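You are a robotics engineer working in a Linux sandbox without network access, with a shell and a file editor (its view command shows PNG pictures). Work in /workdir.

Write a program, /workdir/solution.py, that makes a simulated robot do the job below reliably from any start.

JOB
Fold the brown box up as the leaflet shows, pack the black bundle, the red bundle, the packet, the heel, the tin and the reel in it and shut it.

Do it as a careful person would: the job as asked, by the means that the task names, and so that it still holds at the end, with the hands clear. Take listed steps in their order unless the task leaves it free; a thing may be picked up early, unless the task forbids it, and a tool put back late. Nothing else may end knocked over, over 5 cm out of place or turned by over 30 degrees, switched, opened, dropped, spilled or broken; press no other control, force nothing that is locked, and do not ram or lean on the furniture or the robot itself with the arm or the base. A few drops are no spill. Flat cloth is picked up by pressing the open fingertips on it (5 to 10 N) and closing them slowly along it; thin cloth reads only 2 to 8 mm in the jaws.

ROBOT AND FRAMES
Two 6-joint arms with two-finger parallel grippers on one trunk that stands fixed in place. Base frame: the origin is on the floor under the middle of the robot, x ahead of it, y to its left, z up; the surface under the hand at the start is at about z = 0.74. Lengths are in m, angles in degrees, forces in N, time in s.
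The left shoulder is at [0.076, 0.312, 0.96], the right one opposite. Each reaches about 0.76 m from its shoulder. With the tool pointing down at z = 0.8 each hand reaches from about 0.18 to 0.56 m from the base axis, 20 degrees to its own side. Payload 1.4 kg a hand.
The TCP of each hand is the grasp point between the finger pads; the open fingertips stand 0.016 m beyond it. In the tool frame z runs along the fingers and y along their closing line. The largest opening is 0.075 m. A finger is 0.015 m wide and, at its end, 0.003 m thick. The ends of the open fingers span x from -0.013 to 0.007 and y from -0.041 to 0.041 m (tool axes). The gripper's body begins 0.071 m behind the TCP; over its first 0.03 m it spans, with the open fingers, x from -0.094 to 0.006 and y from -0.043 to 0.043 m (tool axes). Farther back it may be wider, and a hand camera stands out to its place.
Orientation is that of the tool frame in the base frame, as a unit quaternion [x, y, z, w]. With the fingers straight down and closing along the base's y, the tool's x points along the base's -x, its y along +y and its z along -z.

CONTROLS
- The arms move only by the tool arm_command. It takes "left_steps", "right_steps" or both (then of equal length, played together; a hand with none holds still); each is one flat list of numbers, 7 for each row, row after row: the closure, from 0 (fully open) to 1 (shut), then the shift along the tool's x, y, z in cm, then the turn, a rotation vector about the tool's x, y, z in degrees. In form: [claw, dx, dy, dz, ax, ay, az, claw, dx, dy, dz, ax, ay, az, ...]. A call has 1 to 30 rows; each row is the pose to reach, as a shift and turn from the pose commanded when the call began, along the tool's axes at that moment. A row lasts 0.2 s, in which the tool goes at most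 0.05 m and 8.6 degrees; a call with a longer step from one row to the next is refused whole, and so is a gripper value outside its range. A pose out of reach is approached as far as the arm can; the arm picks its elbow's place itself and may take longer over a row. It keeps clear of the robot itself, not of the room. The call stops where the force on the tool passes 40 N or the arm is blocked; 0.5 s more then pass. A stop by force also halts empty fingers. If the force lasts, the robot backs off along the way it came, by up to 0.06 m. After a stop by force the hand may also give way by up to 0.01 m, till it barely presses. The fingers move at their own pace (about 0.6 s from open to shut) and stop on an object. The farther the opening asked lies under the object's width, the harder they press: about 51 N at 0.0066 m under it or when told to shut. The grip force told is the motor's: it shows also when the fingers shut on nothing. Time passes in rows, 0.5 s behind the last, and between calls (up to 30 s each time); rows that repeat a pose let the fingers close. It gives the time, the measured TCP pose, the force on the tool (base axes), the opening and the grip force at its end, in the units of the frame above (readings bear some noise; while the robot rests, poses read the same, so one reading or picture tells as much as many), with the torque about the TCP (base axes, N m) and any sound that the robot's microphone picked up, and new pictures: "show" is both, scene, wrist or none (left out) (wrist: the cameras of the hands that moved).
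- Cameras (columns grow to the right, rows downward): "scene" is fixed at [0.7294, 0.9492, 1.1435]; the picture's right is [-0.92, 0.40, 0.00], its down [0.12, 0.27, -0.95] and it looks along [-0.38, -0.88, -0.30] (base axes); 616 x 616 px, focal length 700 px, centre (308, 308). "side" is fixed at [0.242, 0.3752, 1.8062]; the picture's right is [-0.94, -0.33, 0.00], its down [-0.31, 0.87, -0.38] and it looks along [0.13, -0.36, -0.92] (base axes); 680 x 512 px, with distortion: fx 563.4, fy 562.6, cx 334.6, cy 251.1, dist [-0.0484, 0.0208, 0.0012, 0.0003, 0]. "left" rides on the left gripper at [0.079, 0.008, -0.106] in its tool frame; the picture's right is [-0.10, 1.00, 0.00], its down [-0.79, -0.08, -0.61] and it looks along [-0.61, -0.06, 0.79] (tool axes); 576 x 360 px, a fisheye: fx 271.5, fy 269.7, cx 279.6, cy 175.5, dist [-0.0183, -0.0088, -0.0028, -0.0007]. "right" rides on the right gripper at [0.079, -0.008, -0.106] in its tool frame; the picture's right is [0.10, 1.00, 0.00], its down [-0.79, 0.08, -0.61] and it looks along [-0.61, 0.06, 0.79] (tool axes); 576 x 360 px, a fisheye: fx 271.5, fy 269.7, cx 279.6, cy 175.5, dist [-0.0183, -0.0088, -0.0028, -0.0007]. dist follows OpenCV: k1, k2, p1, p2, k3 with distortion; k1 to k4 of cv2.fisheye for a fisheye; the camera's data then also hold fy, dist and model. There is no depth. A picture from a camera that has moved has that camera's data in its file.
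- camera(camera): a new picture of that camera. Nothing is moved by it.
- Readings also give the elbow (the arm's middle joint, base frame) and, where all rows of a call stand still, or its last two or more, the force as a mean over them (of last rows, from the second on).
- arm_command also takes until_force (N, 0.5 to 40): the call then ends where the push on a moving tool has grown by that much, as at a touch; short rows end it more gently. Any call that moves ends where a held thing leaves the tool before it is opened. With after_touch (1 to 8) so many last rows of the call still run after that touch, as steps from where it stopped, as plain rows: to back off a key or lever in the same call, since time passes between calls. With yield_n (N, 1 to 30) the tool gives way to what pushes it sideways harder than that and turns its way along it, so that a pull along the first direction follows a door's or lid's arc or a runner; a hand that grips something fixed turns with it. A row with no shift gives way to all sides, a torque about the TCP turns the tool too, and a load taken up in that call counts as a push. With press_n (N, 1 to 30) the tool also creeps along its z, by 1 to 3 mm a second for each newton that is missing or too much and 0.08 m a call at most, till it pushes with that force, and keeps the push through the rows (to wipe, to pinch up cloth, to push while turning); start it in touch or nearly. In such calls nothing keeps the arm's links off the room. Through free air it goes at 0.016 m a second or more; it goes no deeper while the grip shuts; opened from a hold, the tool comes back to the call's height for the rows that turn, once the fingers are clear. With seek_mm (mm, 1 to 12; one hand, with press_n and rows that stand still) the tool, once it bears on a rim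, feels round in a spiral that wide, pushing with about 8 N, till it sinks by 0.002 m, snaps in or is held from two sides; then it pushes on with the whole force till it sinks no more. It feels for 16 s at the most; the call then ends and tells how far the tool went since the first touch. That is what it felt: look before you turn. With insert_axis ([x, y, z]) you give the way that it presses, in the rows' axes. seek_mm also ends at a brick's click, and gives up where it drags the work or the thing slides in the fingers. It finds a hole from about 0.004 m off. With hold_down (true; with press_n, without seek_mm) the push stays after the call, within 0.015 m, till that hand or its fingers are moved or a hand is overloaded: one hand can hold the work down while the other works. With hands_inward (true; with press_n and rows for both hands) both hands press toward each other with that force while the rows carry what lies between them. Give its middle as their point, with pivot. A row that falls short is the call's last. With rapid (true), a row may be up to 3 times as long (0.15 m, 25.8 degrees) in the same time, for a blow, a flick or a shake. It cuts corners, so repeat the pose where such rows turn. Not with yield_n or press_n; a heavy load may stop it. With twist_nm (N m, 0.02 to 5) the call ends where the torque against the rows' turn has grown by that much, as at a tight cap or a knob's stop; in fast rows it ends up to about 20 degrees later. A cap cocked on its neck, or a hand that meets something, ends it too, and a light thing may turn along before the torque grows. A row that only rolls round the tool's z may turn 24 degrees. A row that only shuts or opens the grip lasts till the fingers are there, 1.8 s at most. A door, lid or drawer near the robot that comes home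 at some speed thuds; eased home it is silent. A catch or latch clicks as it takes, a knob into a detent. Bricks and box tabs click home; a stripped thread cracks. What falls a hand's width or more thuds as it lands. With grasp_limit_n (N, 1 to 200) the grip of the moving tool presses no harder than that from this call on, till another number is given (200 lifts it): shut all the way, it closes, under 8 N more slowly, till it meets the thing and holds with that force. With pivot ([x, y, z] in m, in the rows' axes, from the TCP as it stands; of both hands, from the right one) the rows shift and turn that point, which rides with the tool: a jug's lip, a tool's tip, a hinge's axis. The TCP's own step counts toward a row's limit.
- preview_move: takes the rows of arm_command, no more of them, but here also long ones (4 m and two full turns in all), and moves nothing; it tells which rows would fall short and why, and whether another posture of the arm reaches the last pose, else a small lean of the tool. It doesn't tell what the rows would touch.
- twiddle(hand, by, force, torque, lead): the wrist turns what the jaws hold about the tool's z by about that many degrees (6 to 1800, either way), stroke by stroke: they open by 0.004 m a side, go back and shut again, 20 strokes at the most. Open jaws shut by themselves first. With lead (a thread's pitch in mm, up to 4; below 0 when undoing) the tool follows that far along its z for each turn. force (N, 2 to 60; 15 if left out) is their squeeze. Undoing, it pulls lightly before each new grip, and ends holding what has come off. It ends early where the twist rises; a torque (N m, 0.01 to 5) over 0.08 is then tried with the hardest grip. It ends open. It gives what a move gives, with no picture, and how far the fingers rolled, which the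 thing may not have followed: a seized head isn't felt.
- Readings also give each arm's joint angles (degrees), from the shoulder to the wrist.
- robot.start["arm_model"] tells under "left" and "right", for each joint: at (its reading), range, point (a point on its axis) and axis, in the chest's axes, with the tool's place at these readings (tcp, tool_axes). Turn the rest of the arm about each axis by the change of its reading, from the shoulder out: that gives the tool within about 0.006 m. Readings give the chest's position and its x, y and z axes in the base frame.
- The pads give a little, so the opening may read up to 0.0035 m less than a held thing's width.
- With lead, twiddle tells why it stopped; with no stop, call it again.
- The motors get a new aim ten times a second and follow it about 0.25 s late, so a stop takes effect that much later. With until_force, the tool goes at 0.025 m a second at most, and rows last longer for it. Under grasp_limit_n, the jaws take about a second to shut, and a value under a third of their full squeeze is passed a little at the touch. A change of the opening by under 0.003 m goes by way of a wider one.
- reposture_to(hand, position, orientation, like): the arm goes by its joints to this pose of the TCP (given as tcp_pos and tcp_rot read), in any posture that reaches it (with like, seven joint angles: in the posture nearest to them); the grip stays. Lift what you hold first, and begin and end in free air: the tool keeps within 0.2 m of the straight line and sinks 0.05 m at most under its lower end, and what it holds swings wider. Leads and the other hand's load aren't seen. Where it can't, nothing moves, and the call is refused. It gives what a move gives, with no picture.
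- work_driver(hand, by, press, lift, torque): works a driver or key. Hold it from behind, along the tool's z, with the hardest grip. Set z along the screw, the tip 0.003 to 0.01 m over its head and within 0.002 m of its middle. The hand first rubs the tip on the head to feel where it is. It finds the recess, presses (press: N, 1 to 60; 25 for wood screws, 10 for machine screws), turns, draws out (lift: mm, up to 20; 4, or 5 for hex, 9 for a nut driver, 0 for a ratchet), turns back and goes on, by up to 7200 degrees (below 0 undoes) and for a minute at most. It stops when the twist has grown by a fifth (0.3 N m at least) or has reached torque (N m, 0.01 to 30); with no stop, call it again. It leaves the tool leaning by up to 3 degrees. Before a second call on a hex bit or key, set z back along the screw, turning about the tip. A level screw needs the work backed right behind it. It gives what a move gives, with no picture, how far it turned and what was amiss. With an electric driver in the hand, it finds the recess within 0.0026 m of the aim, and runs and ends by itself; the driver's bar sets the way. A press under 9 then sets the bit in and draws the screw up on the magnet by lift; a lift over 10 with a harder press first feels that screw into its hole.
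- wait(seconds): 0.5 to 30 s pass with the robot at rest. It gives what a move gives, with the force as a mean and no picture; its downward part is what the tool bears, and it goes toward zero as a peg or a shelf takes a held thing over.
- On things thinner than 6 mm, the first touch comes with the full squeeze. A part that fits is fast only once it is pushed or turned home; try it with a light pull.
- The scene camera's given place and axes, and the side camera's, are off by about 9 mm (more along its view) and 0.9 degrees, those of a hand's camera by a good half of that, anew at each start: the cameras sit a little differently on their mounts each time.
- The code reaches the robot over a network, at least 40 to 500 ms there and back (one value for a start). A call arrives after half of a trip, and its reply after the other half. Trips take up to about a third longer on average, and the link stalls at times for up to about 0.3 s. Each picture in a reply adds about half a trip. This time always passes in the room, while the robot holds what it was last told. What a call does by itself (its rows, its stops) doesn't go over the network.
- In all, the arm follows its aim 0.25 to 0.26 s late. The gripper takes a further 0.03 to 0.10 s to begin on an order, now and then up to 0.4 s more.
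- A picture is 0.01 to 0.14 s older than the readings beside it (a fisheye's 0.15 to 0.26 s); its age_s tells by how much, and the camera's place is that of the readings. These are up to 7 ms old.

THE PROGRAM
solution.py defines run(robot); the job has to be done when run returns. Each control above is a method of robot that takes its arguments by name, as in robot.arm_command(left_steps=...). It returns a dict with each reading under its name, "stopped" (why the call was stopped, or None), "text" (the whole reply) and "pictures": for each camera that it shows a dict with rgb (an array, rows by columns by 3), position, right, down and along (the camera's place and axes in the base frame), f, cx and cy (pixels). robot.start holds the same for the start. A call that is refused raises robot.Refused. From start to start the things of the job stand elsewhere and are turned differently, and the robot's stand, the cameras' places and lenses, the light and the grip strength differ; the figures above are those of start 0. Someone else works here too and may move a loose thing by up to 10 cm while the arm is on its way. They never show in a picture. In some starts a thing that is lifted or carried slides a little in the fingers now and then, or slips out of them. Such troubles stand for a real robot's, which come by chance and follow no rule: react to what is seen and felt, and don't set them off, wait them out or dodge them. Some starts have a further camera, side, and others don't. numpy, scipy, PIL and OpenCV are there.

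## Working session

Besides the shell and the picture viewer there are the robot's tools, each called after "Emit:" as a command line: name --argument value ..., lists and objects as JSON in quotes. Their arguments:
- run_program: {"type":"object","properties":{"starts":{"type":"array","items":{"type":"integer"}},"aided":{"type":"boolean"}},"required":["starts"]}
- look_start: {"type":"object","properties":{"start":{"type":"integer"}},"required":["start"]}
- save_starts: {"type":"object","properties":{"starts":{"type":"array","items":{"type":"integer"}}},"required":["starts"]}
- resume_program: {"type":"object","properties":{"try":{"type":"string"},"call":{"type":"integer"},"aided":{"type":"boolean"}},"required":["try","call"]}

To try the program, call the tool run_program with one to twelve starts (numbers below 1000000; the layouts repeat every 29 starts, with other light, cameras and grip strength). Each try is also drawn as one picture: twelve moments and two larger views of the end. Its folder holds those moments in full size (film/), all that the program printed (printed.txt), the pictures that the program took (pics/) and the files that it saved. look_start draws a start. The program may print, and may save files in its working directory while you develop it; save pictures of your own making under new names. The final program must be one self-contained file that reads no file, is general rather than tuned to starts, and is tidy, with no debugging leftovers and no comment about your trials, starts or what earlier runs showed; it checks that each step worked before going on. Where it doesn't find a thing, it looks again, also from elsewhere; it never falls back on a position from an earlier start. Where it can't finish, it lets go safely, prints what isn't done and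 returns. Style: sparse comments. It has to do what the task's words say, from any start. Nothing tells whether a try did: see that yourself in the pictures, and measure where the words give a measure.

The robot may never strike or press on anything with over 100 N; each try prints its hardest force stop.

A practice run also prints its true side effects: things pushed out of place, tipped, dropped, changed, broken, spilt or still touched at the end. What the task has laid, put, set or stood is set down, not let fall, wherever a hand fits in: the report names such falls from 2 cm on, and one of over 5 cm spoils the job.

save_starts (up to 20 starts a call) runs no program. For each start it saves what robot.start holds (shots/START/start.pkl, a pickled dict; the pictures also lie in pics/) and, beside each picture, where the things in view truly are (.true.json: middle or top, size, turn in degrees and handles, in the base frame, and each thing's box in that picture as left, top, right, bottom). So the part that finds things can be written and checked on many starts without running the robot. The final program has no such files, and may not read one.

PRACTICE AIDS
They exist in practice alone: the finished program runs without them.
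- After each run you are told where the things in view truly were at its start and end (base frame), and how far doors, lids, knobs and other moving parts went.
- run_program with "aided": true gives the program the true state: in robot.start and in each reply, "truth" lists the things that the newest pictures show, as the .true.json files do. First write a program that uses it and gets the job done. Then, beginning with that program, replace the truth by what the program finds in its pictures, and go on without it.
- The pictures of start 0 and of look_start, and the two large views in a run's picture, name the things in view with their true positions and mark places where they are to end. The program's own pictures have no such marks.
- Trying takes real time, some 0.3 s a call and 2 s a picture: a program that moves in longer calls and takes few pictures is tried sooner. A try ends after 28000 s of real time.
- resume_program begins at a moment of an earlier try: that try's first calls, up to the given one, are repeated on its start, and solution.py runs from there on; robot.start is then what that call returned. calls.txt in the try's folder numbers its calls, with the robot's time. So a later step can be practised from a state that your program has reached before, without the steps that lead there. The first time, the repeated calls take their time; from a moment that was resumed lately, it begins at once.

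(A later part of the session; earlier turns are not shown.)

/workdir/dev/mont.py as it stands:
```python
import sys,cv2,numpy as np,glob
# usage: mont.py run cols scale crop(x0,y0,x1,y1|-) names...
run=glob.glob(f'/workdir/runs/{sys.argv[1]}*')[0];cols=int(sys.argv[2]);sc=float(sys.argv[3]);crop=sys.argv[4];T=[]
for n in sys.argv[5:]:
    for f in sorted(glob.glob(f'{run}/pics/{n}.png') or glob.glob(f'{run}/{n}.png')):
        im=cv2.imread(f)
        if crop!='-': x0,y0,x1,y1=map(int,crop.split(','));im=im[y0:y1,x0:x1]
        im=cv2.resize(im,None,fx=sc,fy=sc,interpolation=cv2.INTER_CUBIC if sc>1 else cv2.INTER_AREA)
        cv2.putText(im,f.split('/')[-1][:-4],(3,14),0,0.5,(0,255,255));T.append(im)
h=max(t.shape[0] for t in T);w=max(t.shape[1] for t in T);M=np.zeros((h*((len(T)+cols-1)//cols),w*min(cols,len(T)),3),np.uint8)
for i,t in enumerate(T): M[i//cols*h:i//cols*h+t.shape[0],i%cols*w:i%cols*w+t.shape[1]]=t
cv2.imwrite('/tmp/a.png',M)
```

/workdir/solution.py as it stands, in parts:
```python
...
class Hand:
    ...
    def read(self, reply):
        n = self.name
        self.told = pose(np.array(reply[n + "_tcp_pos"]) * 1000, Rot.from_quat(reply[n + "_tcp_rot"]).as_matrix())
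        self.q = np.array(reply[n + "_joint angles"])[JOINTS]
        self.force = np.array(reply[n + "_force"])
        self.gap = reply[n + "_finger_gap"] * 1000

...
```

```bash
cd /workdir && cat dev/motion.py dev/e2.py dev/dbg.py
```

```text
STICK = np.array([0.15, 1.2, 0.8, 0.82, 0.85, 0.9])       # joint friction as an angle, degrees
SAG = np.array([0.0, 0.3, 0.2, 0.0, 0.0, 0.0])
GAIN = np.array([80, 80, 80, 10, 10, 10]) * np.pi / 180   # joint stiffness, N m per degree


class Failed(Exception):
    pass


class Stopped(Failed):
    pass


def tool(tip, z, x, at=TIP):
    """The tool pose that has its point `at` on `tip`, its fingers along z and its flat side toward x."""
    z = unit(z)
    y = unit(np.cross(z, x))
    R = np.array([np.cross(y, z), y, z]).T
    return pose(np.asarray(tip, float) - R @ at, R)


class Step:
    """A waypoint: real tool pose, closure, force to lean with, and the most mm per row on the way there."""

    def __init__(self, T=None, gap=None, push=(0, 0, 0), pace=30.0, rows=1, swing=False):
        self.T, self.gap, self.push = T, gap, np.asarray(push, float)
        self.pace, self.rows, self.swing = pace, rows, swing


class Hand:
    def __init__(self, name, start):
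        self.name = name
        self.arm = Arm(start["arm_model"][name], np.array(start["chest position"]))
        self.read(start)
        self.settle()
        self.way = np.zeros(6)
        self.claw = float(np.clip(1 - self.gap / 75, 0, 1))
        self.mount = inv(self.told) @ Picture(start["pictures"][name]).T

    def read(self, reply):
        n = self.name
        self.told = pose(np.array(reply[n + "_tcp_pos"]) * 1000, Rot.from_quat(reply[n + "_tcp_rot"]).as_matrix())
        self.q = np.array(reply[n + "_joint angles"])[JOINTS]
        self.force = np.array(reply[n + "_force"])
        self.gap = reply[n + "_finger_gap"] * 1000

    def settle(self):
        """Takes the measured pose as the commanded one, as the robot does after a stop."""
        self.sent, self.aim, self.at = self.told, self.q, self.q
        self.lead, self.push = np.zeros(6), np.zeros(3)

    @property
    def T(self):
        return self.arm.real(self.q, self.way)

    @property
    def goal(self):
        return self.arm.real(self.aim, self.way)

    @property
    def tip(self):
        return apply(self.T, TIP)

    def give(self, direction):
        """How many mm the tip yields for each newton along this direction."""
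        lever = self.arm.jacobian(self.q)[1][:3].T @ direction
        return lever @ (np.radians(lever / 1000 / GAIN))

    def flex(self, q):
        return self.arm.jacobian(q)[1][:3].T @ self.push / 1000 / GAIN

    def rows(self, step):
        """Commands for one waypoint, led by the joints' friction and by the force asked."""
        if step.T is None and step.push.any() and not self.moved:
            self.aim = self.q
        self.moved = True
        A, push = self.goal, self.push
        B = A if step.T is None else step.T
        claw = self.claw if step.gap is None else 1 - step.gap / 75
        far, turn = apart(A, B)
        count = max(step.rows, int(np.ceil(max(far / step.pace, turn / min(7.0, step.pace)))))
        out, first = [], self.aim
        if step.swing:
            last, room = self.arm.solve(B, None, self.way)
            count = max(count, int(np.abs(last - first).max() / 8) + 1)
        for t in np.arange(1, count + 1) / count:
            if step.swing:
                q = first + t * (last - first)
            else:
                q, room = self.arm.solve(blend(A, B, t), self.aim, self.way)
            if room < 0:
                raise Failed(f"the {self.name} arm cannot reach {B[:3, 3].round()} {q.round()} {room}")
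            way = np.clip(self.way + (q - self.aim) / 0.7, -1, 1)
            q = q - (self.arm.slip(q, way) - self.arm.slip(q, self.way))
            self.aim, self.way = q, way
            self.push = push + t * (step.push - push)
            q = q + self.flex(q)
            moving = np.abs(q - self.at) > 0.15
            self.lead = np.where(moving, np.sign(q - self.at), self.lead)
            self.at = np.where(moving, q, self.at)
            command = q + STICK * self.lead - SAG
            out.append((self.arm.fk(np.clip(command, self.arm.low - [0, 0, 4, 0, 0, 0] + 0.5, self.arm.high - 0.5)), claw))
        self.claw = claw
        return out


class Rig:
    def __init__(self, robot):
        self.robot = robot
        self.hands = {n: Hand(n, robot.start) for n in HANDS}
        self.reply = robot.start
        self.calls = self.clicks = 0

    def call(self, control, **args):
        reply = getattr(self.robot, control)(**args)
        self.calls += 1
        self.clicks += sum(line.count("click") for line in reply.get("text", "").split("\n") if "heard" in line)
        if "left_tcp_pos" in reply:
            self.reply = reply
            for hand in self.hands.values():
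                hand.read(reply)
        return reply

    def picture(self, camera):
        return Picture(self.call("camera", camera=camera)["pictures"][camera])

    def move(self, squeeze=None, **plans):
        """Plays lists of Steps, one list for each hand named, in step with each other."""
        tracks = {n: [] for n in plans}
        for H in map(self.hands.get, plans):
            H.at, H.moved = H.q + H.flex(H.q), False
        for i in range(max(len(p) for p in plans.values())):
            for n, plan in plans.items():
                if i < len(plan):
                    tracks[n] += self.hands[n].rows(plan[i])
            longest = max(len(t) for t in tracks.values())
            for t in tracks.values():
                t += t[-1:] * (longest - len(t))
        last, rows = {n: self.hands[n].sent for n in plans}, []
        for i in range(longest):
            gaps = [apart(last[n], tracks[n][i][0]) for n in plans]
            parts = max(1, int(np.ceil(max(max(far / 48, turn / 8.3) for far, turn in gaps))))
            rows += [{n: (blend(last[n], tracks[n][i][0], (k + 1) / parts), tracks[n][i][1]) for n in plans}
                     for k in range(parts)]
            last = {n: tracks[n][i][0] for n in plans}
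        for i in range(0, len(rows), 30):
            self.send(rows[i:i + 30], squeeze)
        for _ in range(3):
            before = [self.hands[n].q for n in plans]
            if not any(np.abs(H.q - H.aim).max() > 4 and not H.push.any() for H in map(self.hands.get, plans)):
                break
            self.send(rows[-1:] * 2)
            if max(np.abs(self.hands[n].q - q).max() for n, q in zip(plans, before)) < 1:
                break

    def send(self, rows, squeeze=None):
        args = {} if squeeze is None else {"grasp_limit_n": squeeze}
        for n in rows[0]:
            back = inv(self.hands[n].sent)
            args[n + "_steps"] = [float(v) for row in rows for D in [back @ row[n][0]]
                                  for v in (row[n][1], *D[:3, 3] / 10, *rotvec(D[:3, :3]))]
            self.hands[n].sent = rows[-1][n][0]
        reply = self.call("arm_command", **args)
        short = [line for line in reply["text"].split("\n") if "out of reach" in line]
        if reply["stopped"] or short:
            idle = {n: [Step(push=H.push, rows=2)] for n, H in self.hands.items() if n not in rows[0] and H.push.any()}
            for n in HANDS if reply["stopped"] else rows[0]:
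                self.hands[n].settle()
            if idle and reply["stopped"]:
                self.move(**idle)
            raise Stopped(str(reply["stopped"] or short))
def peek(j,cams=('scene',)):
    B=j.box;j.sense('',cams);j.box=B
    for h,H in j.hands.items():
        J=H.arm.jacobian(H.q)[1].copy();J[:3]/=1000
        tau=(H.arm.ik(H.sent,H.q)[0]-H.q+SAG)*GAIN
        print('     ',h,'off',H.tip-apply(H.goal,TIP),rotvec(H.T[:3,:3]@H.goal[:3,:3].T),'F',H.force,'tau',tau.round(2))
def first_wing(j):
    W=j.wing_pose
    j.take_front('left');j.let_go('right');j.sense('',('side',))
    j.start_back('right')
    j.box=pose([355,0,740]);peek(j);j.shape('right',W,(70,-10,28),(96,-10,28),push=3.5);peek(j)
    j.shape('right',W,(96,-10,28),(36,68,28));peek(j)
    j.shape('right',W,(36,68,28),(48,38,60),(48,38,138));peek(j)
    j.shape('right',W,(48,38,138),(48,36,78))
    j.let_go('right',40);j.angles.update({'back':48,'lid':36,'right wing':78});j.sense('',('scene','side','right'))
def second_wing(j):
    W=j.wing_pose
    j.park('right');j.let_go('left',40);j.park('left');j.sense('',('side','scene'));j.take_front('right');j.go('right',Step(None, push=-12 * Z, rows=2))
    j.take_wing('left');b,l=j.angles['back'],j.angles['lid'];j.box=pose([355,0,740])
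    j.shape('left',W,(b,l,28),(48,38,60),(48,38,138));peek(j)
    j.shape('left',W,(48,38,138),(48,36,78))
    j.let_go('left',40);j.angles.update({'left wing':76});j.sense('',('scene','side','left'))
def flap(j):
    j.fold_flap('left')
def ears(j):
    j.hold('left',112,30,15,lean(15,22))
    for w in ('front','back'): j.ear_in('right',w)
    j.let_up('left',60);j.park('left');j.hold('right',112,30,15,lean(15,22));j.sense('',('side','left'))
    for w in ('front','back'): j.ear_in('left',w)
    j.let_up('right',60);j.park('left');j.sense('',('side','scene','left','right'));j.save('c')
def front(j):
    g=j.grip=j.take_wall('right',26,8)
    j.raise_front('left',g);j.pin_wall('right');j.sense('pinned',('side',))
    j.roll_front('left');j.sense('',('side','scene','left'));j.save('e')
def run(robot):
    j=restore(robot,'030*/b');j.rig.reply=robot.start;j.sense('',('side','scene','left','right'))
    ears(j);front(j)
    first_wing(j);j.save('f');second_wing(j);j.save('g');flap(j);j.park('left');j.sense('',('scene','side','left','right'));j.save('h')

import pickle
np.set_printoptions(precision=1,suppress=True,linewidth=170)
SHORT=lambda n:n.replace('brown box ','').replace('right ','R').replace('left ','L').replace('front ','f').replace('back ','b').replace('lid ','l').replace(' ','')
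def truth(rig,tag='',cams=('side',),only=None):
    d={}
    for c in cams:
        r=rig.call('camera',camera=c)
        for t in r.get('truth',[]): d[t['name']]=t
    b=d.get('brown box',{})
    print(f'#{rig.calls}',tag,b.get('centre'),b.get('yaw'),b.get('tilt'),' '.join(f"{SHORT(n)}={t['now']:.0f}" for n,t in d.items() if 'now' in t and abs(t['now'])>0.4))
    return d
def say(rig,h,B,tag=''):
    H=rig.hands[h];print('  ',tag,h,'tip',apply(inv(B),H.tip),'goal',apply(inv(B)@H.goal,TIP),'F',H.force,'dq',H.q-H.aim,'gap %.1f'%H.gap)
def load_cal(rig,s):
    B,c=pickle.load(open(f'/workdir/dev/cal_{s}.pkl','rb'))
    for h in HANDS: rig.hands[h].mount=c[h][0];rig.hands[h].arm.set_error(c[h][1])
    return B
def angles(r):
    d={t['name']:t for t in r.get('truth',[])};b=d.get('brown box',{})
    return f"{b.get('centre')} {b.get('yaw')} {b.get('tilt')} "+' '.join(f"{SHORT(n)}={t['now']:.1f}" for n,t in d.items() if 'now' in t and abs(t['now'])>0.25)
def crop(pic,H,at,w=30,h=30,k=4):
    u=pic.project(np.asarray(at,float),H.mount).astype(int)
    return cv2.resize(pic.rgb[u[1]-h:u[1]+h,u[0]-w:u[0]+w],None,fx=k,fy=k,interpolation=cv2.INTER_CUBIC)
def sheet(T,cols,name='m.png'):
    T=T+[T[0]*0]*(-len(T)%cols)
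    cv2.imwrite(name,np.vstack([np.hstack(T[i:i+cols]) for i in range(0,len(T),cols)])[...,::-1])
def look(rig,h,B):
    H=rig.hands[h];p=rig.picture(h);C,n,m=fit_flat(p,inv(B)@H.T@H.mount,(14,8,5,4,4))
    M=C@inv(H.mount)
    return H.T@inv(M),M,p
def _note(self,tag=''):
    print(f'#{self.rig.calls}',tag,angles(self.rig.reply))
_call=Rig.call
def _heard(self,control,**a):
    r=_call(self,control,**a)
    for l in r['text'].split('\n'):
        if any(w in l for w in ('click','sound','thud','heard','crack','micro')): print('   SOUND',self.calls,l[:150])
    return r
Rig.call=_heard
def _sense(self,tag='',cams=()):
    d={t['name']:t for t in self.rig.reply.get('truth',[])}
    for c in cams:
        snap(self,c);d.update({t['name']:t for t in self.rig.reply.get('truth',[])})
    self.rig.reply=dict(self.rig.reply,truth=list(d.values()))
    for n,t in d.items():
        if 'now' in t:
            k=n.replace('brown box ','').replace('lid wing','wing');k={'front wall':'front','wall top':'top','inner wall':'inner','back wall':'back','lid flap':'flap'}.get(k,k)
            if k in self.angles: self.angles[k]=t['now']
    b=d.get('brown box')
    if b:
        yaw=b['yaw']+90
        self.box=pose([b['centre'][0]*1000,b['centre'][1]*1000,740],rot(Z,yaw));self.seen={}
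        if b['tilt']>3:
            a=[np.array(d[n]['axis'])*s for n,s in (('brown box back wall',-1),('brown box front wall',1)) if n in d]
            R=rot(Z,yaw)@rot(Y,-b['tilt'])
            if a: R=Rot.align_vectors([unit(np.mean(a,0)),R@X],[Y,X])[0].as_matrix()
            self.box=pose(np.array(b['centre'])*1000,R)@pose(-1.5*Z)
    for w in ('left','right'):
        t=d.get(f'brown box {w} lid wing')
        if t and 'brown box lid' not in d and 'brown box back wall' not in d:
            u=inv(self.box)[:3,:3]@np.array(t['axis'])*SIDE[w];tot=np.degrees(np.arctan2(u[2],u[0]));v=apply(inv(self.box),np.array(t['pivot'])*1000)-[79,0,1.5]-73.7*unit(u)
            self.angles['back']=np.degrees(np.arctan2(v[2],v[0]));self.angles['lid']=tot-self.angles['back'];tag+=' back~%.0f lid~%.0f'%(self.angles['back'],self.angles['lid'])
    if 'brown box lid' in d and 'brown box back wall' not in d:
        v=apply(inv(self.box),np.array(d['brown box lid']['pivot'])*1000)-[79,0,1.5];self.angles['back']=np.degrees(np.arctan2(v[2],v[0]));tag+=' back~%.0f'%self.angles['back']
    self.note(tag)
def _save(self,name):
    r=self.rig.robot;self.rig.robot=None;rep=self.rig.reply;self.rig.reply={k:v for k,v in rep.items() if k!='pictures'}
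    pickle.dump((dict(self.__dict__,rig=None,hands=None),dict(self.rig.__dict__,hands=None),{h:(dict(H.__dict__,arm=None),H.arm.__dict__) for h,H in self.hands.items()}),open(name+'.pkl','wb'));self.rig.robot=r
    print('== saved',name,'at call',self.rig.calls)
def restore(robot,path):
    import glob
    a,b,c=pickle.load(open(glob.glob(f'/workdir/runs/{path}.pkl')[0],'rb'))
    j=Job.__new__(Job);j.__dict__=a;j.rig=Rig.__new__(Rig);j.rig.__dict__={'clicks':0,**b};j.rig.robot=robot;j.hands=j.rig.hands={}
    for h,(u,v) in c.items():
        H=Hand.__new__(Hand);H.__dict__=u;H.arm=Arm.__new__(Arm);H.arm.__dict__=v;j.hands[h]=H
        dq=np.array(robot.start[h+'_joint angles'])[JOINTS]-H.q;told=H.told;H.read(robot.start)
        if np.abs(dq).max()>1.2:
            print('restore mismatch',h,dq,apart(told,H.told));assert np.abs(dq).max()<12
            if np.linalg.norm(H.push)<1: H.sent=H.told@inv(told)@H.sent;H.aim=H.aim+dq
    j.rig.reply=robot.start
    return j
Job.note,Job.sense,Job.save=_note,_sense,_save
_send0=Rig.send
def _send1(self,rows,*a):
    try: _send0(self,rows,*a)
    except Stopped as e:
        print('   STOP',self.calls,list(rows[0]),str(e)[:170],'|',[l[:120] for l in self.reply['text'].split('\n') if 'commanded' in l]);raise
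    for n in rows[0]:
        H=self.hands[n];d=apart(H.sent,H.told)
        if np.linalg.norm(H.push)<0.5 and (d[0]>22 or d[1]>6): print('   OFF',self.calls,n,'%.0f mm %.1f deg'%d,H.q,H.force)
Rig.send=_send1

SHOTS=[]
_picture=Rig.picture
def snap(j,*cams):
    for c in cams:
        r=j.rig.call('camera',camera=c)
        H=j.hands.get(c)
        SHOTS.append(dict(cam=c,pic=r['pictures'][c],truth=r.get('truth'),C=None if H is None else H.T@H.mount,hands={h:(H.T,H.gap) for h,H in j.hands.items()},call=j.rig.calls))
    pickle.dump(SHOTS,open('shots.pkl','wb'))
```

```bash
cd /workdir && cat dev/core.py dev/flat.py dev/box.py dev/calib.py dev/off.py dev/dry.py; cat mk.sh last.sh
```

```text
import numpy as np
import cv2
from scipy.spatial.transform import Rotation as Rot
from scipy.optimize import least_squares

X, Y, Z = np.eye(3)
DOWN = np.diag([-1.0, 1.0, -1.0])
HANDS = ("left", "right")
JOINTS = [0, 1, 3, 4, 5, 6]
TIP = np.array([3.0, 0.0, 14.5])                        # shut fingertips in the tool frame


# ---- geometry (lengths in mm, angles in degrees)

def unit(v):
    v = np.asarray(v, float)
    return v / np.linalg.norm(v, axis=-1, keepdims=True)


def rot(axis, deg):
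    return cv2.Rodrigues(unit(axis) * np.radians(deg))[0]


def rotvec(R):
    return np.degrees(Rot.from_matrix(R).as_rotvec())


def pose(p=(0, 0, 0), R=np.eye(3)):
    T = np.eye(4)
    T[:3, :3], T[:3, 3] = R, p
    return T


def nudge(x):
    return pose(x[:3], cv2.Rodrigues(np.radians(x[3:6]))[0])


def inv(T):
    return pose(-T[:3, :3].T @ T[:3, 3], T[:3, :3].T)


def apply(T, P):
    return np.asarray(P, float) @ T[:3, :3].T + T[:3, 3]


def blend(A, B, t):
    turn = rotvec(A[:3, :3].T @ B[:3, :3])
    return pose(A[:3, 3] * (1 - t) + B[:3, 3] * t, A[:3, :3] @ cv2.Rodrigues(np.radians(turn * t))[0])


def apart(A, B):
    return np.linalg.norm(A[:3, 3] - B[:3, 3]), np.linalg.norm(rotvec(A[:3, :3].T @ B[:3, :3]))


def wrap(a):
    return (a + 180) % 360 - 180


# ---- cameras

class Picture:
    def __init__(self, data):
        self.rgb = data["rgb"]
        self.f = np.array([data["f"], data.get("fy", data["f"])])
        self.c = np.array([data["cx"], data["cy"]])
        self.k = np.zeros(5) if data.get("dist") is None else np.asarray(data["dist"], float)
        self.fisheye = data.get("model") == "fisheye"
        axes = np.array([data["right"], data["down"], data["along"]]).T
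        self.T = pose(np.asarray(data["position"]) * 1000, Rot.from_matrix(axes).as_matrix())

    def project(self, P, T=None):
        v = apply(inv(self.T if T is None else T), P)
        xy, z, k = v[..., :2], v[..., 2:], self.k
        if self.fisheye:
            r = np.linalg.norm(xy, axis=-1, keepdims=True) + 1e-9
            t = np.minimum(np.arctan2(r, z), 1.45)
            s = t * t
            return xy / r * t * (1 + s * (k[0] + s * (k[1] + s * (k[2] + s * k[3])))) * self.f + self.c
        return self.distort(np.clip(xy / np.maximum(z, 1.0), -1.5, 1.5)) * self.f + self.c

    def distort(self, xy):
        k, x, y = self.k, xy[..., 0], xy[..., 1]
        s = x * x + y * y
        g = 1 + s * (k[0] + s * (k[1] + s * k[4]))
        return np.stack([x * g + 2 * k[2] * x * y + k[3] * (s + 2 * x * x),
                         y * g + 2 * k[3] * x * y + k[2] * (s + 2 * y * y)], -1)

    def rays(self, px, T=None):
        seen, k = (np.asarray(px, float) - self.c) / self.f, self.k
        if self.fisheye:
            d = np.linalg.norm(seen, axis=-1, keepdims=True) + 1e-9
            t = d
            for _ in range(8):
                s = np.minimum(t, 1.45) ** 2
                t = d / (1 + s * (k[0] + s * (k[1] + s * (k[2] + s * k[3]))))
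            v = np.concatenate([seen / d * np.sin(t), np.cos(t)], -1)
        else:
            xy = seen
            for _ in range(8):
                xy = xy + seen - self.distort(xy)
            v = unit(np.concatenate([xy, np.ones_like(xy[..., :1])], -1))
        return v @ (self.T if T is None else T)[:3, :3].T

    def inside(self, px, rim=4):
        h, w = self.rgb.shape[:2]
        ok = (px[..., 0] > rim) & (px[..., 0] < w - 1 - rim) & (px[..., 1] > rim) & (px[..., 1] < h - 1 - rim)
        if self.fisheye:
            ok &= np.linalg.norm((px - self.c) / self.f, axis=-1) < 1.0
        return ok


def sample(image, px):
    px = px.astype(np.float32)
    return cv2.remap(image, px[..., 0], px[..., 1], cv2.INTER_LINEAR, borderMode=cv2.BORDER_REPLICATE)


def peak(score):
    """Sub-sample place and height of the maximum of each row."""
    rows = np.arange(len(score))
    k = np.clip(score.argmax(1), 1, score.shape[1] - 2)
    a, b, c = score[rows, k - 1], score[rows, k], score[rows, k + 1]
    return k + np.clip(0.5 * (a - c) / np.minimum(a - 2 * b + c, -1e-6), -1, 1), b


def robust_step(residual, x, sigma, scale):
    """One Gauss-Newton step on Cauchy-weighted residuals with a zero-mean prior on x."""
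    r = residual(x)
    J = np.array([(residual(x + e * 1e-3) - r) / 1e-3 for e in np.eye(len(x))]).T
    w = 1 / (scale ** 2 + r ** 2)
    H = J.T @ (J * w[:, None]) + np.diag(1 / sigma ** 2)
    return x - np.linalg.solve(H, J.T @ (w * r) + x / sigma ** 2), H


FINGER_OUTER = [(7, 40.6, 12), (7, 42.8, 0), (7, 44.9, -12), (7, 48.0, -20), (7, 60.6, -50)]
FINGER_INNER = [(5.5, 37.5, 14), (-3.1, 37.5, 14.1), (-8, 37.5, 9.5), (-17.4, 37.5, -1.6), (-30.5, 37.5, -22.5)]


def fit_mount(pictures, mount):
    """Where the hand camera sits on the tool, from the outline of the open fingers."""
    P, D, side = [], [], []
    for line, out in ((FINGER_OUTER, 1), (FINGER_INNER, -1)):
        for a, b in zip(np.array(line[:-1], float), np.array(line[1:], float)):
            for t in np.arange(0, 1, 1.5 / np.linalg.norm(b - a)):
                for s in (1, -1):
                    P.append((a + t * (b - a)) * [1, s, 1]), D.append(unit(b - a) * [1, s, 1]), side.append(s * out)
    P, D, side = np.array(P), np.array(D), np.array(side)
    pic = pictures[0]
    grey = np.mean([p.rgb.max(-1) for p in pictures], 0).astype(np.float32)
    tips = np.log(cv2.GaussianBlur(grey, (0, 0), 0.6) + 20)
    x, sigma = np.zeros(6), np.array([5, 5, 5, 0.4, 0.4, 0.4])
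    for reach in (30, 16, 8, 4, 3):
        px = pic.project(P, mount @ nudge(x))
        along = unit(pic.project(P + 0.1 * D, mount @ nudge(x)) - px)
        normal = np.c_[along[:, 1], -along[:, 0]] * side[:, None]
        steps = np.arange(-reach - 1, reach + 1.1, 0.5)
        line = sample(tips if reach > 4 else grey, px[:, None] + normal[:, None] * steps[:, None])
        k, _ = peak(line[:, 4:] - line[:, :-4])
        found = px + normal * (k / 2 - reach)[:, None]
        for _ in range(5):
            x, _ = robust_step(lambda v: ((pic.project(P, mount @ nudge(v)) - found) * normal).sum(1), x, sigma,
                               max(0.7, reach / 5))
    miss = ((pic.project(P, mount @ nudge(x)) - found) * normal).sum(1)
    return mount @ nudge(x), np.median(np.abs(miss))


# ---- arms

class Arm:
    """Kinematics of one arm, and a fitted model of how the real tool differs from its readings."""
    SIGMA = np.r_[[2.5] * 6, [3.0] * 3, [0.7] * 3, [2.0] * 3, [0.6] * 6, [0.25] * 6]
    PLAY = np.array([-0.15, 0.0, 0.1, -0.4, -0.55, -0.85])

    def __init__(self, model, chest):
        self.at = np.array(model["at"])[JOINTS]
        self.low, self.high = np.array(model["range"])[JOINTS].T
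        self.low[2] = 18
        self.points = (np.array(model["point"])[JOINTS] + chest) * 1000
        self.axes = unit(np.array(model["axis"])[JOINTS])
        self.home = pose((np.array(model["tcp"]) + chest) * 1000,
                         Rot.from_matrix(np.array(model["tool_axes"]).T).as_matrix())
        self.K = np.array([np.cross(np.eye(3), a) for a in self.axes])
        self.set_error(np.zeros(len(self.SIGMA)))

    def set_error(self, e):
        self.error = e
        foot = pose(self.points[0])
        self.foot = foot @ nudge(e[6:12]) @ inv(foot)
        self.end = pose(e[12:15])

    def chain(self, q):
        a = np.radians(q - self.at)[:, None, None]
        turns = np.eye(3) + np.sin(a) * self.K + (1 - np.cos(a)) * (self.K @ self.K)
        R, p, points, axes = np.eye(3), np.zeros(3), np.empty((6, 3)), np.empty((6, 3))
        for i in range(6):
            points[i], axes[i] = R @ self.points[i] + p, R @ self.axes[i]
            R = R @ turns[i]
            p = points[i] - R @ self.points[i]
        return pose(p, R) @ self.home, points, axes

    def fk(self, q):
        return self.chain(q)[0]

    def jacobian(self, q):
        T, points, axes = self.chain(q)
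        return T, np.vstack([np.cross(axes, T[:3, 3] - points).T, axes.T])

    def ik(self, T, q=None):
        """Joint angles for a pose, and how many degrees they keep from the joints' ends."""
        if q is None:
            d = T[:3, 3] - self.points[0]
            q = np.array([np.degrees(np.arctan2(d[1], d[0])) * self.axes[0][2], 40, 80, 40, 90, 0])
        for _ in range(25):
            M, J = self.jacobian(q)
            miss = np.r_[T[:3, 3] - M[:3, 3], cv2.Rodrigues(T[:3, :3] @ M[:3, :3].T)[0].ravel() * 200]
            if np.abs(miss).max() < 0.02:
                q = np.r_[q[:5], wrap(q[5])]
                return q, min((q - self.low).min(), (self.high - q).min())
            J[3:] *= 200
            step = np.degrees(np.linalg.solve(J.T @ J + 10 * np.eye(6), J.T @ miss))
            q = q + step * min(1, 25 / np.abs(step).max())
            q[2] = max(q[2], 2)
        return q, -99.0

    def slip(self, q, way):
        e = self.error
        return e[:6] + e[15:21] * (q - [40, 40, 80, 50, 90, 0]) / 50 + (self.PLAY + e[21:27]) * way

    def real(self, q, way):
        return self.foot @ self.fk(q + self.slip(q, way)) @ self.end

    def solve(self, T, q=None, way=0.0):
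        """Motor angles that bring the real tool to T."""
        joints, room = self.ik(inv(self.foot) @ T @ inv(self.end), q)
        q = joints - self.slip(joints, way)
        q = joints - self.slip(q, way)
        return q, room if room == -99 else min((q - self.low).min(), (self.high - q).min())


# ---- the flat blank (box frame: x toward the lid, y to the left, origin under the middle of the bottom)

HALF = [(-181.4, 0), (-181.4, 43), (-184.3, 45), (-184.3, 75), (-181.4, 77), (-181.4, 100.4), (-134.8, 103),
        (-128.2, 103), (-128.2, 106), (-134.7, 109), (-134.7, 144), (-114, 153.7), (-76, 153.7), (-76, 155.7),
        (76, 155.7), (76, 153.8), (112, 153.8), (131.9, 144), (131.9, 109), (133.5, 102), (142, 117), (158, 131.4),
        (181, 143.5), (255.5, 143.5), (270, 102), (277, 102), (277, 97.8), (318.7, 85.3), (318.7, 0)]
BLANK = np.array(HALF + [(x, -y) for x, y in HALF[-2:0:-1]], float)


def rim_points(outline, gap=5):
    points, normals = [], []
    for a, b in zip(outline, np.roll(outline, -1, 0)):
        length = np.linalg.norm(b - a)
        if length > 11:
            t = (b - a) / length
            for s in np.linspace(3, length - 3, max(2, int(length / gap))):
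                points.append([*(a + t * s), 0]), normals.append([-t[1], t[0], 0])
    return np.array(points), np.array(normals)


RIM, RIM_OUT = rim_points(BLANK)


def fit_flat(pic, camera, reaches=(30, 22, 14, 8, 5, 4, 4)):
    """The camera's pose in the box frame from the outline of the flat blank; also the matches and their miss."""
    image = pic.rgb.astype(np.float32)
    brown, light = cv2.GaussianBlur(image[..., 0] - image[..., 2], (0, 0), 0.7), image.mean(-1)
    x, sigma = np.zeros(6), np.array([30, 30, 30, 6, 6, 6.0])
    for reach in reaches:
        T = camera @ nudge(x)
        P = RIM + np.outer(np.where(((T[:3, 3] - RIM) * RIM_OUT).sum(1) > 0, 0.3, 3.0), Z)
        px = pic.project(P, T)
        along = unit(pic.project(P + np.cross(Z, RIM_OUT), T) - px + 1e-9)
        out = np.c_[-along[:, 1], along[:, 0]]
        out *= np.sign(((pic.project(P + RIM_OUT, T) - px) * out).sum(1))[:, None]
        steps = np.arange(-reach - 4, reach + 4.1, 0.5)
        line = px[:, None] + out[:, None] * steps[:, None]
        b, l = sample(brown, line), sample(light, line)
        k, drop = peak((b[:, :-4] - b[:, 4:])[:, 6:-6])
        i, j = np.arange(len(k)), np.rint(k).astype(int) + 8
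        ok = (drop > 12) & (l[i, j + 7] > 0.9 * l[i, j - 7]) & (b[i, j - 7] > 0.2 * l[i, j - 7]) & pic.inside(px)
        ok &= np.abs(k / 2 - reach) < reach - 0.3
        if ok.sum() < 20:
            return camera, 0, 9.0
        found, normal, P = (px + out * (k / 2 - reach)[:, None])[ok], out[ok], P[ok]
        for _ in range(3):
            x, _ = robust_step(lambda v: ((pic.project(P, camera @ nudge(v)) - found) * normal).sum(1), x, sigma,
                               max(0.6, reach / 4))
    miss = np.abs(((pic.project(P, camera @ nudge(x)) - found) * normal).sum(1))
    return camera @ nudge(x), int((miss < 1).sum()), np.median(miss)


# ---- the box as hinged panels: parent, a point of the crease, its axis, outline on the blank

def mirrored(half):
    return half + [(x, -y) for x, y in half[::-1]]


PANELS = {
    "bottom": (None, None, None, mirrored([(-79, 106.5), (79, 106.5)])),
    "front": ("bottom", (-79, 0), Y, mirrored([(-128.2, 107), (-79, 107)])),
    "top": ("front", (-128.2, 0), Y, mirrored([(-134.8, 103), (-128.2, 103)])),
    "inner": ("top", (-134.8, 0), Y, mirrored([(-181.4, 100.4), (-134.8, 103)])),
    "back": ("bottom", (79, 0), -Y, mirrored([(79, 106.5), (128.3, 106.5)])),
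    "lid": ("back", (128.3, 0), -Y, mirrored([(128.3, 102.1), (277, 102.1)])),
    "flap": ("lid", (277, 0), -Y, mirrored([(277, 97.8), (318.7, 85.3)])),
}
for _name, _s in (("left", 1), ("right", -1)):
    for _part, _parent, _at, _axis, _outline in (
            ("side", "bottom", (0, 106.5), _s * X, [(-76, 106.5), (-76, 155.7), (76, 155.7), (76, 106.5)]),
            ("front ear", _name + " side", (-75.7, 0), Y,
             [(-134.7, 109.3), (-134.7, 144), (-114, 153.7), (-76, 153.7), (-76, 109.3)]),
            ("back ear", _name + " side", (75.7, 0), -Y,
             [(76, 109.7), (76, 153.8), (112, 153.8), (131.9, 144), (131.9, 109.7)]),
            ("wing", "lid", (0, 102.1), _s * X,
             [(134, 102.1), (142, 117), (158, 131.4), (181, 143.5), (255.5, 143.5), (270, 102.1)])):
        PANELS[f"{_name} {_part}"] = (_parent, (_at[0], _s * _at[1]), _axis, [(x, _s * y) for x, y in _outline][::_s])
MID = 1.5                                               # half the card's thickness


def about(point, axis, deg):
    R = rot(axis, deg)
    return pose(point - R @ point, R)


def frames(angles):
    """For each panel, the motion from its place on the flat blank to its place at these fold angles."""
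    out = {"bottom": np.eye(4)}
    for name, (parent, at, axis, _) in PANELS.items():
        if parent:
            out[name] = out[parent] @ about(np.array([*at, MID]), axis, angles.get(name, 0.0))
    return out


def within(outline, P):
    """Which points lie over a convex outline."""
    O = np.array(outline, float)
    E = np.roll(O, -1, 0) - O
    turn = E[:, 0] * (P[:, None, 1] - O[:, 1]) - E[:, 1] * (P[:, None, 0] - O[:, 0])
    return (turn >= 0).all(1) | (turn <= 0).all(1)


def finger_points():
    """The skin of the shut fingers in the tool frame."""
    out = []
    for z in np.arange(15.0, -60, -1.5):
        flare = np.interp(-z, [-15, -9.5, 2, 22, 43, 55, 60], [-3, -8, -17, -30, -50, -75, -94])
        half = np.interp(-z, [-15, -12, 0, 12, 20, 50, 70], [2.7, 3.1, 5.3, 7.4, 10.5, 23, 25])
        out += [(x, s * half * np.interp(x, [-94, 7], [0.5, 1]), z) for x in np.linspace(7, flare, 8) for s in (1, -1)]
    return np.array(out)


FINGERS = finger_points()


def calibrate(hands, seen, box):
    """Fits the arms' errors and the blank's place to camera poses measured against the blank."""
    n = len(Arm.SIGMA)
    names = list(hands)

    def place(x):
        return box @ pose([x[-3], x[-2], 0], rot(Z, x[-1]))

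    def residual(x):
        for i, name in enumerate(names):
            hands[name].arm.set_error(x[i * n:(i + 1) * n])
        B, out = place(x), []
        for name, q, way, camera in seen:
            hand = hands[name]
            D = inv(B @ camera @ inv(hand.mount)) @ hand.arm.real(q, way)
            out.append(np.r_[apply(D, TIP) - TIP, np.degrees(cv2.Rodrigues(D[:3, :3])[0].ravel()) * 3] / 1.3)
        return np.concatenate(out)

    x = np.zeros(n * len(names) + 3)
    sigma = np.r_[np.tile(Arm.SIGMA, len(names)), 30, 30, 5]
    for scale in (10, 3, 1.5, 1.5):
        x, _ = robust_step(residual, x, sigma, scale)
    miss = residual(x).reshape(-1, 6) * 1.3
    return place(x), miss
import pickle
exec(''.join(open(f'/workdir/dev/{n}.py').read() for n in ('core','motion','flat','box','calib','job','dbg')))
def start(s): return pickle.load(open(f'/workdir/shots/{s}/start.pkl','rb'))
ST=start(10);HH={h:Hand(h,ST) for h in HANDS}
import json,glob
def things(s):
    d={}
    for f in glob.glob(f'/workdir/shots/{s}/pics/*.true.json'):
        for t in json.load(open(f))['things']: d[t['name']]=t
    return d
ITEMS=['black bundle','red bundle','packet','heel','tin','reel']
def box_of(d): b=d['brown box'];return pose([b['centre'][0]*1000,b['centre'][1]*1000,740],rot(Z,b['yaw']+90))
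from scipy.spatial import cKDTree
def _grid(lo,hi,d=6):
    return np.stack(np.meshgrid(*[np.linspace(a,b,max(2,int((b-a)/d)+1)) for a,b in zip(lo,hi)]),-1).reshape(-1,3)
def _cyl(a,b,r,d=8):
    u=unit(b-a);v=unit(np.cross(u,[.3,.5,.8]));w=np.cross(u,v);t=np.linspace(0,1,int(np.linalg.norm(b-a)/d)+2);ph=np.linspace(0,2*np.pi,int(6.3*r/d)+4)
    return (a+t[:,None,None]*(b-a)+r*(np.cos(ph)[:,None]*v+np.sin(ph)[:,None]*w)).reshape(-1,3)
_F=[]
for z in np.r_[15,12,np.arange(9,-70,-4)]:
    xl=np.interp(-z,[-15,-9.5,2,22,43,55,60,70],[-3,-8,-17,-30,-50,-75,-94,-94]);t=np.interp(-z,[-15,-12,0,12,20,50,70],[2,3.1,5.3,7.4,10.5,23,25])
    for x in np.linspace(7,xl,max(2,int((7-xl)/4))): _F+=[(x,0,z),(x,t*np.interp(x,[-94,7],[.5,1]),z)]
_F=np.array(_F)
def cloud(h,T,gap,q=None):
    arm=HH[h].arm;q,room=arm.ik(T,q);_,P,A=arm.chain(q)
    F=_F+[0,gap/2,0];F=np.r_[F,F*[1,-1,1]]
    C={'tip':F[F[:,2]>-10],'finger':F[F[:,2]<=-10],'body':np.r_[_grid([-94,-43,-95],[6,43,-71],8),_cyl(np.array([-44,0,-95.]),np.array([-44,0,-205.]),31)],
       'cam':np.r_[_grid([78,-20,-138],[108,20,-104]),_cyl(np.array([-14,0,-131.]),np.array([80,0,-127.]),5)]}
    C={k:apply(T,v) for k,v in C.items()}
    c=P[5]+unit(P[5]-apply(T,[-44,0,0]))*55;up=unit(P[3]-c);c=apply(T,[-44,0,-172.])
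    out=A[4]*np.sign(A[4]@(P[4]-c)) 
    C['wrist']=np.r_[_cyl(c+out*35,c+out*100,36),_cyl(P[3]-A[3]*35,P[3]+A[3]*35,35),_cyl(P[3],P[2],30,14)]
    return C,q,room
def panel_dist(P,B,angles):
    out={}
    for n,F in frames(angles).items():
        v=apply(inv(B@F),P)-[0,0,MID];O=np.array(PANELS[n][3],float);E=np.roll(O,-1,0)-O
        t=np.clip(((v[:,None,:2]-O)*E).sum(-1)/(E*E).sum(-1),0,1);d=np.linalg.norm(v[:,None,:2]-O-t[...,None]*E,axis=-1).min(1)
        cr=E[:,0]*(v[:,None,1]-O[:,1])-E[:,1]*(v[:,None,0]-O[:,0]);ins=(cr>=0).all(1)|(cr<=0).all(1)
        out[n]=np.hypot(np.where(ins,0,d),v[:,2]).min()-MID
    return out
def check(tag,B,angles,near=12,**hands):
    cl={};s=tag
    for h,(T,gap) in hands.items():
        C,q,room=cloud(h,T,gap);cl[h]=np.concatenate(list(C.values()));s+=f' | {h[0].upper()} room {room:.0f}'+(f' q{q.round()}' if room<8 else '')
        for k,P in C.items():
            d=np.linalg.norm(np.maximum(np.abs(P-[40,0,830])-[120,420,30],0),axis=1).min()
            if d<near+8: s+=f' {k}-PLATE {d:.0f}'
            if k!='tip' and P[:,2].min()-740<near: s+=f' {k}-table {P[:,2].min()-740:.0f}'
            for n,d in panel_dist(P,B,angles).items():
                if d<(near if k!='tip' else 3): s+=f' {k}-{SHORT(n)} {d:.0f}'
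    if len(cl)==2:
        s+=f" | apart {cKDTree(cl['left']).query(cl['right'])[0].min():.0f}"
    print(s);return cl
def draw(B,angles,cl):
    out=[]
    for ax in ((1,0,2),(0,2,1),(1,2,0)):
        im=np.full((420,520,3),255,np.uint8);c=np.array([380,0,880.]);sg=[-1,-1] if ax[0]==1 else [1,-1]
        f=lambda P:np.int32((np.asarray(P)-c)[:,ax[:2]]*sg*0.8+[260,210])
        for u in f(_grid([-80,-420,800],[160,420,860],20)): cv2.circle(im,tuple(map(int,u)),1,(200,200,200))
        for h,P in cl.items():
            for u in f(P): cv2.circle(im,tuple(map(int,u)),0,(0,0,255) if h=='left' else (0,150,0))
        for n,F in frames(angles).items():
            O=np.array(PANELS[n][3],float);cv2.polylines(im,[f(apply(B@F,np.c_[O,O[:,0]*0+MID]))],True,(200,100,0),2)
        out.append(im)
    return out
from PIL import Image
def load_pic(path):
    f=glob.glob(f'/workdir/runs/{path}.png')[0];d=json.load(open(f[:-4]+'.json'));d['rgb']=np.array(Image.open(f).convert('RGB'));return Picture(d)
def overlay(pic,C,angles,k=2,col=(255,0,0),im=None):
    im=cv2.resize(pic.rgb,None,fx=k,fy=k,interpolation=cv2.INTER_CUBIC) if im is None else im
    for n,F in frames(angles).items():
        O=np.array(PANELS[n][3],float);O=np.concatenate([np.linspace(a,b,12) for a,b in zip(O,np.roll(O,-1,0))])
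        u=(pic.project(apply(F,np.c_[O,O[:,0]*0+MID]),C)+.5)*k-.5;cv2.polylines(im,[np.int32(u*16)],True,col,1,cv2.LINE_AA,4)
    return im
# exec after off.py: kinematic dry run of Job methods; prints clearances per move
import inspect,copy
class _R:
    class Refused(Exception): pass
    start=ST
def dry(box=None,**angles):
    j=Job(_R());j.box=pose([355,0,740]) if box is None else box
    j.angles.update({k.replace('_',' '):v for k,v in angles.items()});return j
_rows=Hand.rows;LOG={}
def _rows2(self,step):
    A=self.goal;out=_rows(self,step);LOG.setdefault(self.name,[]).append((self.aim.copy(),75*(1-self.claw)));return out
Hand.rows=_rows2
VERB=[1]
def _send(self,rows,*a):
    s=''
    for n in rows[0]:
        H=self.hands[n];H.sent=rows[-1][n][0];H.q=H.aim;H.gap=max(2,75*(1-H.claw))
    if not LOG: return
    best={}
    def low(k,v): best[k]=min(best.get(k,1e9),v)
    for i in range(max(len(v) for v in LOG.values())):
        cl={}
        for n,H in self.hands.items():
            q,gap=LOG[n][min(i,len(LOG[n])-1)] if n in LOG else (H.q,H.gap)
            C,_,room=cloud(n,H.arm.fk(q),gap,q);cl[n]=np.concatenate(list(C.values()))
            if n in LOG:
                m=np.minimum(q-H.arm.low,H.arm.high-q);low(f'{n[0]}room',m.min()+15)
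                for k,P in C.items():
                    low(f'{n[0]}{k}-PLATE',np.linalg.norm(np.maximum(np.abs(P-[40,0,830])-[120,420,30],0),axis=1).min()-15)
                    if k not in('tip','finger'): low(f'{n[0]}{k}-table',P[:,2].min()-740-15)
        low('apart',cKDTree(cl['left']).query(cl['right'])[0].min()-15)
    f=[x.function for x in inspect.stack()[2:7] if x.function not in('go','move','attempt','<module>','<listcomp>')]
    bad=' '.join(f'{k}={v+15 if "room" not in k else v-15:.0f}' for k,v in best.items() if v<25)
    if bad or VERB[0]>1: print('  ','<'.join(f),list(LOG),bad,*([self.hands[n].q.round() for n in LOG] if VERB[0]>1 else []))
    LOG.clear()
Rig.send=_send
Job.sense=lambda s,*a,**k:None
Job.note=lambda s,*a,**k:None
Rig.call=lambda s,*a,**k:None
#!/bin/bash
cd /workdir; cat dev/core.py dev/motion.py dev/flat.py dev/box.py dev/calib.py dev/job.py dev/dbg.py "$@" > solution.py; python3 -c "import ast;ast.parse(open('/workdir/solution.py').read())"
#!/bin/bash
cd /workdir; date; d=$(ls -d runs/* | tail -1); echo $d; sed 's/np.float64//g; s/\(\.[0-9]\)[0-9]\{6,\}/\1/g' $d/printed.txt | grep -v '^ *[~^]*$' | grep -v '^  File\|^    [a-z~]' | sed "s/${2:-zzzz}//g" | head -${1:-90} | cut -c1-200
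```

```bash
cd /workdir && ./mk.sh dev/e2.py && python3 -c "import ast;ast.parse(open('solution.py').read())" && echo ok
```

```text
ok
```

Emit:
resume_program --try "030_start10" --call 59 --aided true

```text
start 10: the program crashed; ended at 249 s after 68 calls; force stops 0; side effects: fb box right side is still touched; picture: runs/058_start10/film.png
truly, at the start (base frame, m): brown box middle [0.392, 0.04, 0.741], turned -90.0 degrees; black bundle middle [0.257, 0.29, 0.75], turned 21.0 degrees; brown box inside top [0.393, 0.04, 0.743], turned -90.0 degrees; red bundle middle [0.434, -0.251, 0.75], turned -116.0 degrees; packet middle [0.478, 0.25, 0.751], turned 163.0 degrees; heel middle [0.68, -0.226, 0.751], turned 73.0 degrees; tin middle [0.585, -0.205, 0.75], turned -2.0 degrees; reel middle [0.565, 0.24, 0.755], turned 147.0 degrees; yellow duster middle [0.373, -0.577, 0.74]; pink sock middle [0.64, -0.682, 0.743]; brown box left front ear middle [0.287, 0.172, 0.741], turned to -0.0 degrees (shut 90.0, open 0.0); brown box left side middle [0.392, 0.171, 0.741], turned to 0.0 degrees (shut 90.0, open 0.0)
truly, at the end (base frame, m): brown box middle [0.361, -0.007, 0.741], turned -92.0 degrees; black bundle middle [0.257, 0.29, 0.75], turned 21.0 degrees; brown box inside top [0.363, -0.007, 0.743], turned -92.0 degrees; red bundle middle [0.434, -0.251, 0.75], turned -116.0 degrees; packet middle [0.478, 0.25, 0.751], turned 163.0 degrees; heel middle [0.68, -0.226, 0.751], turned 73.0 degrees; tin middle [0.585, -0.205, 0.75], turned -2.0 degrees; reel middle [0.565, 0.24, 0.755], turned 147.0 degrees; brown box right side middle [0.357, -0.113, 0.766], turned to 89.6 degrees (shut 90.0, open 0.0); brown box inner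 wall middle [0.203, 0.0, 0.742], turned to -0.8 degrees (shut 90.0, open 0.0); brown box right back ear middle [0.433, -0.089, 0.766], turned to 92.5 degrees (shut 90.0, open 0.0); brown box wall top middle [0.23, -0.001, 0.742], turned to -0.6 degrees (shut 90.0, open 0.0); brown box front wall middle [0.258, -0.003, 0.742], turned to 0.5 degrees (shut 90.0, open 0.0); brown box right front ear middle [0.277, -0.081, 0.766], turned to 78.3 degrees (shut 90.0, open 0.0); brown box left front ear middle [0.282, 0.084, 0.774], turned to 75.6 degrees (shut 90.0, open 0.0); brown box back wall middle [0.465, -0.011, 0.741], turned to 0.2 degrees (shut 90.0, open 0.0)
truly, parts that move: brown box left front ear turns from 90 (shut) to 0 (open) degrees: -0 at the start, -1 to 142.4 on the way, 75.6 at the end; brown box left side turns from 90 (shut) to 0 (open) degrees: 0 at the start, 0 to 76.6 on the way, 71.8 at the end; brown box front wall turns from 90 (shut) to 0 (open) degrees: 0 at the start, -11.2 to 0.5 on the way, 0.5 at the end; brown box back wall turns from 90 (shut) to 0 (open) degrees: 0 at the start, 0 to 13 on the way, 0.2 at the end; brown box wall top turns from 90 (shut) to 0 (open) degrees: -0 at the start, -5.3 to -0 on the way, -0.6 at the end; brown box left back ear turns from 90 (shut) to 0 (open) degrees: -1 at the start, -1 to 167.6 on the way, 87.3 at the end; brown box right side turns from 90 (shut) to 0 (open) degrees: 72.2 at the start, 59.9 to 89.6 on the way, 89.6 at the end; brown box inner wall turns from 90 (shut) to 0 (open) degrees: -0 at the start, -4.5 to -0 on the way, -0.8 at the end

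#111 gripped [0.382, -0.006, 0.742] -91.0 0 Rside=84.2 Rbear=93.0 Rfear=78.3 Lbear=87.3
#112 nose up [0.365, -0.004, 0.827] -90.0 24 Rside=84.9 Rbear=92.6 Rfear=78.3 bwall=6.3 Lside=71.8
#115 nose [0.355, -0.007, 0.817] -86.0 25 Rside=77.8 innerwall=-0.9 Rbear=92.5 walltop=-1.2 fwall=-3.7 Rfear=78.3 Lfear=75.6 bwall=9.7
[355.6  -7.1 815.6] [ -5.2 -25.1   3.7] [364.    0.  830.1]
#118 [11 11 14 22  3] [0.365, -0.007, 0.794] -90.0 22 Rside=84.2 innerwall=-1.6 Rbear=92.5 walltop=-1.6 fwall=-1.8 Rfear=78.3 Lfear=75.6 bwall=10.1
#120 [ 7 12 30 16  3] [0.365, -0.008, 0.775] -92.0 19 Rside=86.9 Rbear=92.5 innerwall=-1.6 walltop=-1.6 fwall=-1.8 Rfear=78.3 Lfear=75.6 bwall=10.0
#122 [ 0 14 52  8  3] [0.364, -0.007, 0.759] -92.0 13 Rside=86.7 Rbear=92.5 walltop=-1.6 innerwall=-1.5 fwall=-1.8 Rfear=78.3 Lfear=75.6 bwall=13.0
#124 [ 0  0 74  4  3] [0.362, -0.007, 0.742] -92.0 0 Rside=86.0 Rbear=92.5 walltop=-0.6 fwall=0.5 innerwall=-0.8 Rfear=78.3 Lfear=75.6
#126 pinned [0.361, -0.007, 0.741] -92.0 0 Rside=89.5 Rbear=92.5 walltop=-0.6 fwall=0.5 innerwall=-0.8 Rfear=78.3 Lfear=75.6
   STOP 127 ['left'] ["left hand out of reach, approached as far as the arm can: row 9 (row 9: the arm would meet the robot's body; short by 0.005 m and 0.0 degrees)"] | []
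Traceback (most recent call last):
  File "solution.py", line 1087, in run
    ears(j);front(j)
            ~~~~~^^^
  File "solution.py", line 1084, in front
    j.roll_front('left');j.sense('',('side','scene','left'));j.save('e')
    ~~~~~~~~~~~~^^^^^^^^
  File "solution.py", line 826, in roll_front
    self.go(hand, Step(T, push=normal * 3, pace=6))
    ~~~~~~~^^^^^^^^^^^^^^^^^^^^^^^^^^^^^^^^^^^^^^^^
  File "solution.py", line 599, in go
    self.rig.move(squeeze, **{hand: list(steps)})
    ~~~~~~~~~~~~~^^^^^^^^^^^^^^^^^^^^^^^^^^^^^^^^
  File "solution.py", line 385, in move
    self.send(rows[i:i + 30], squeeze)
    ~~~~~~~~~^^^^^^^^^^^^^^^^^^^^^^^^^
  File "solution.py", line 1035, in _send1
    try: _send0(self,rows,*a)
         ~~~~~~^^^^^^^^^^^^^^
  File "solution.py", line 409, in send
    raise Stopped(str(reply["stopped"] or short))
<run_path>.Stopped: ["left hand out of reach, approached as far as the arm can: row 9 (row 9: the arm would meet the robot's body; short by 0.005 m and 0.0 degrees)"]
```

```bash
cd /workdir && ls runs/058_start10/pics | tail -20; python3 dev/mont.py 058 3 0.8 - $(ls runs/058_start10/pics | grep png | tail -8 | sed 's/.png//' | head -6 | tr '\n' ' ')
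```

```text
135_left.json
135_left.png
136_right.json
136_right.png
138_right.json
138_right.png
144_scene.json
144_scene.png
145_left.json
145_left.png
148_scene.json
148_scene.png
150_scene.json
150_scene.png
152_scene.json
152_scene.png
154_scene.json
154_scene.png
156_side.json
156_side.png
```

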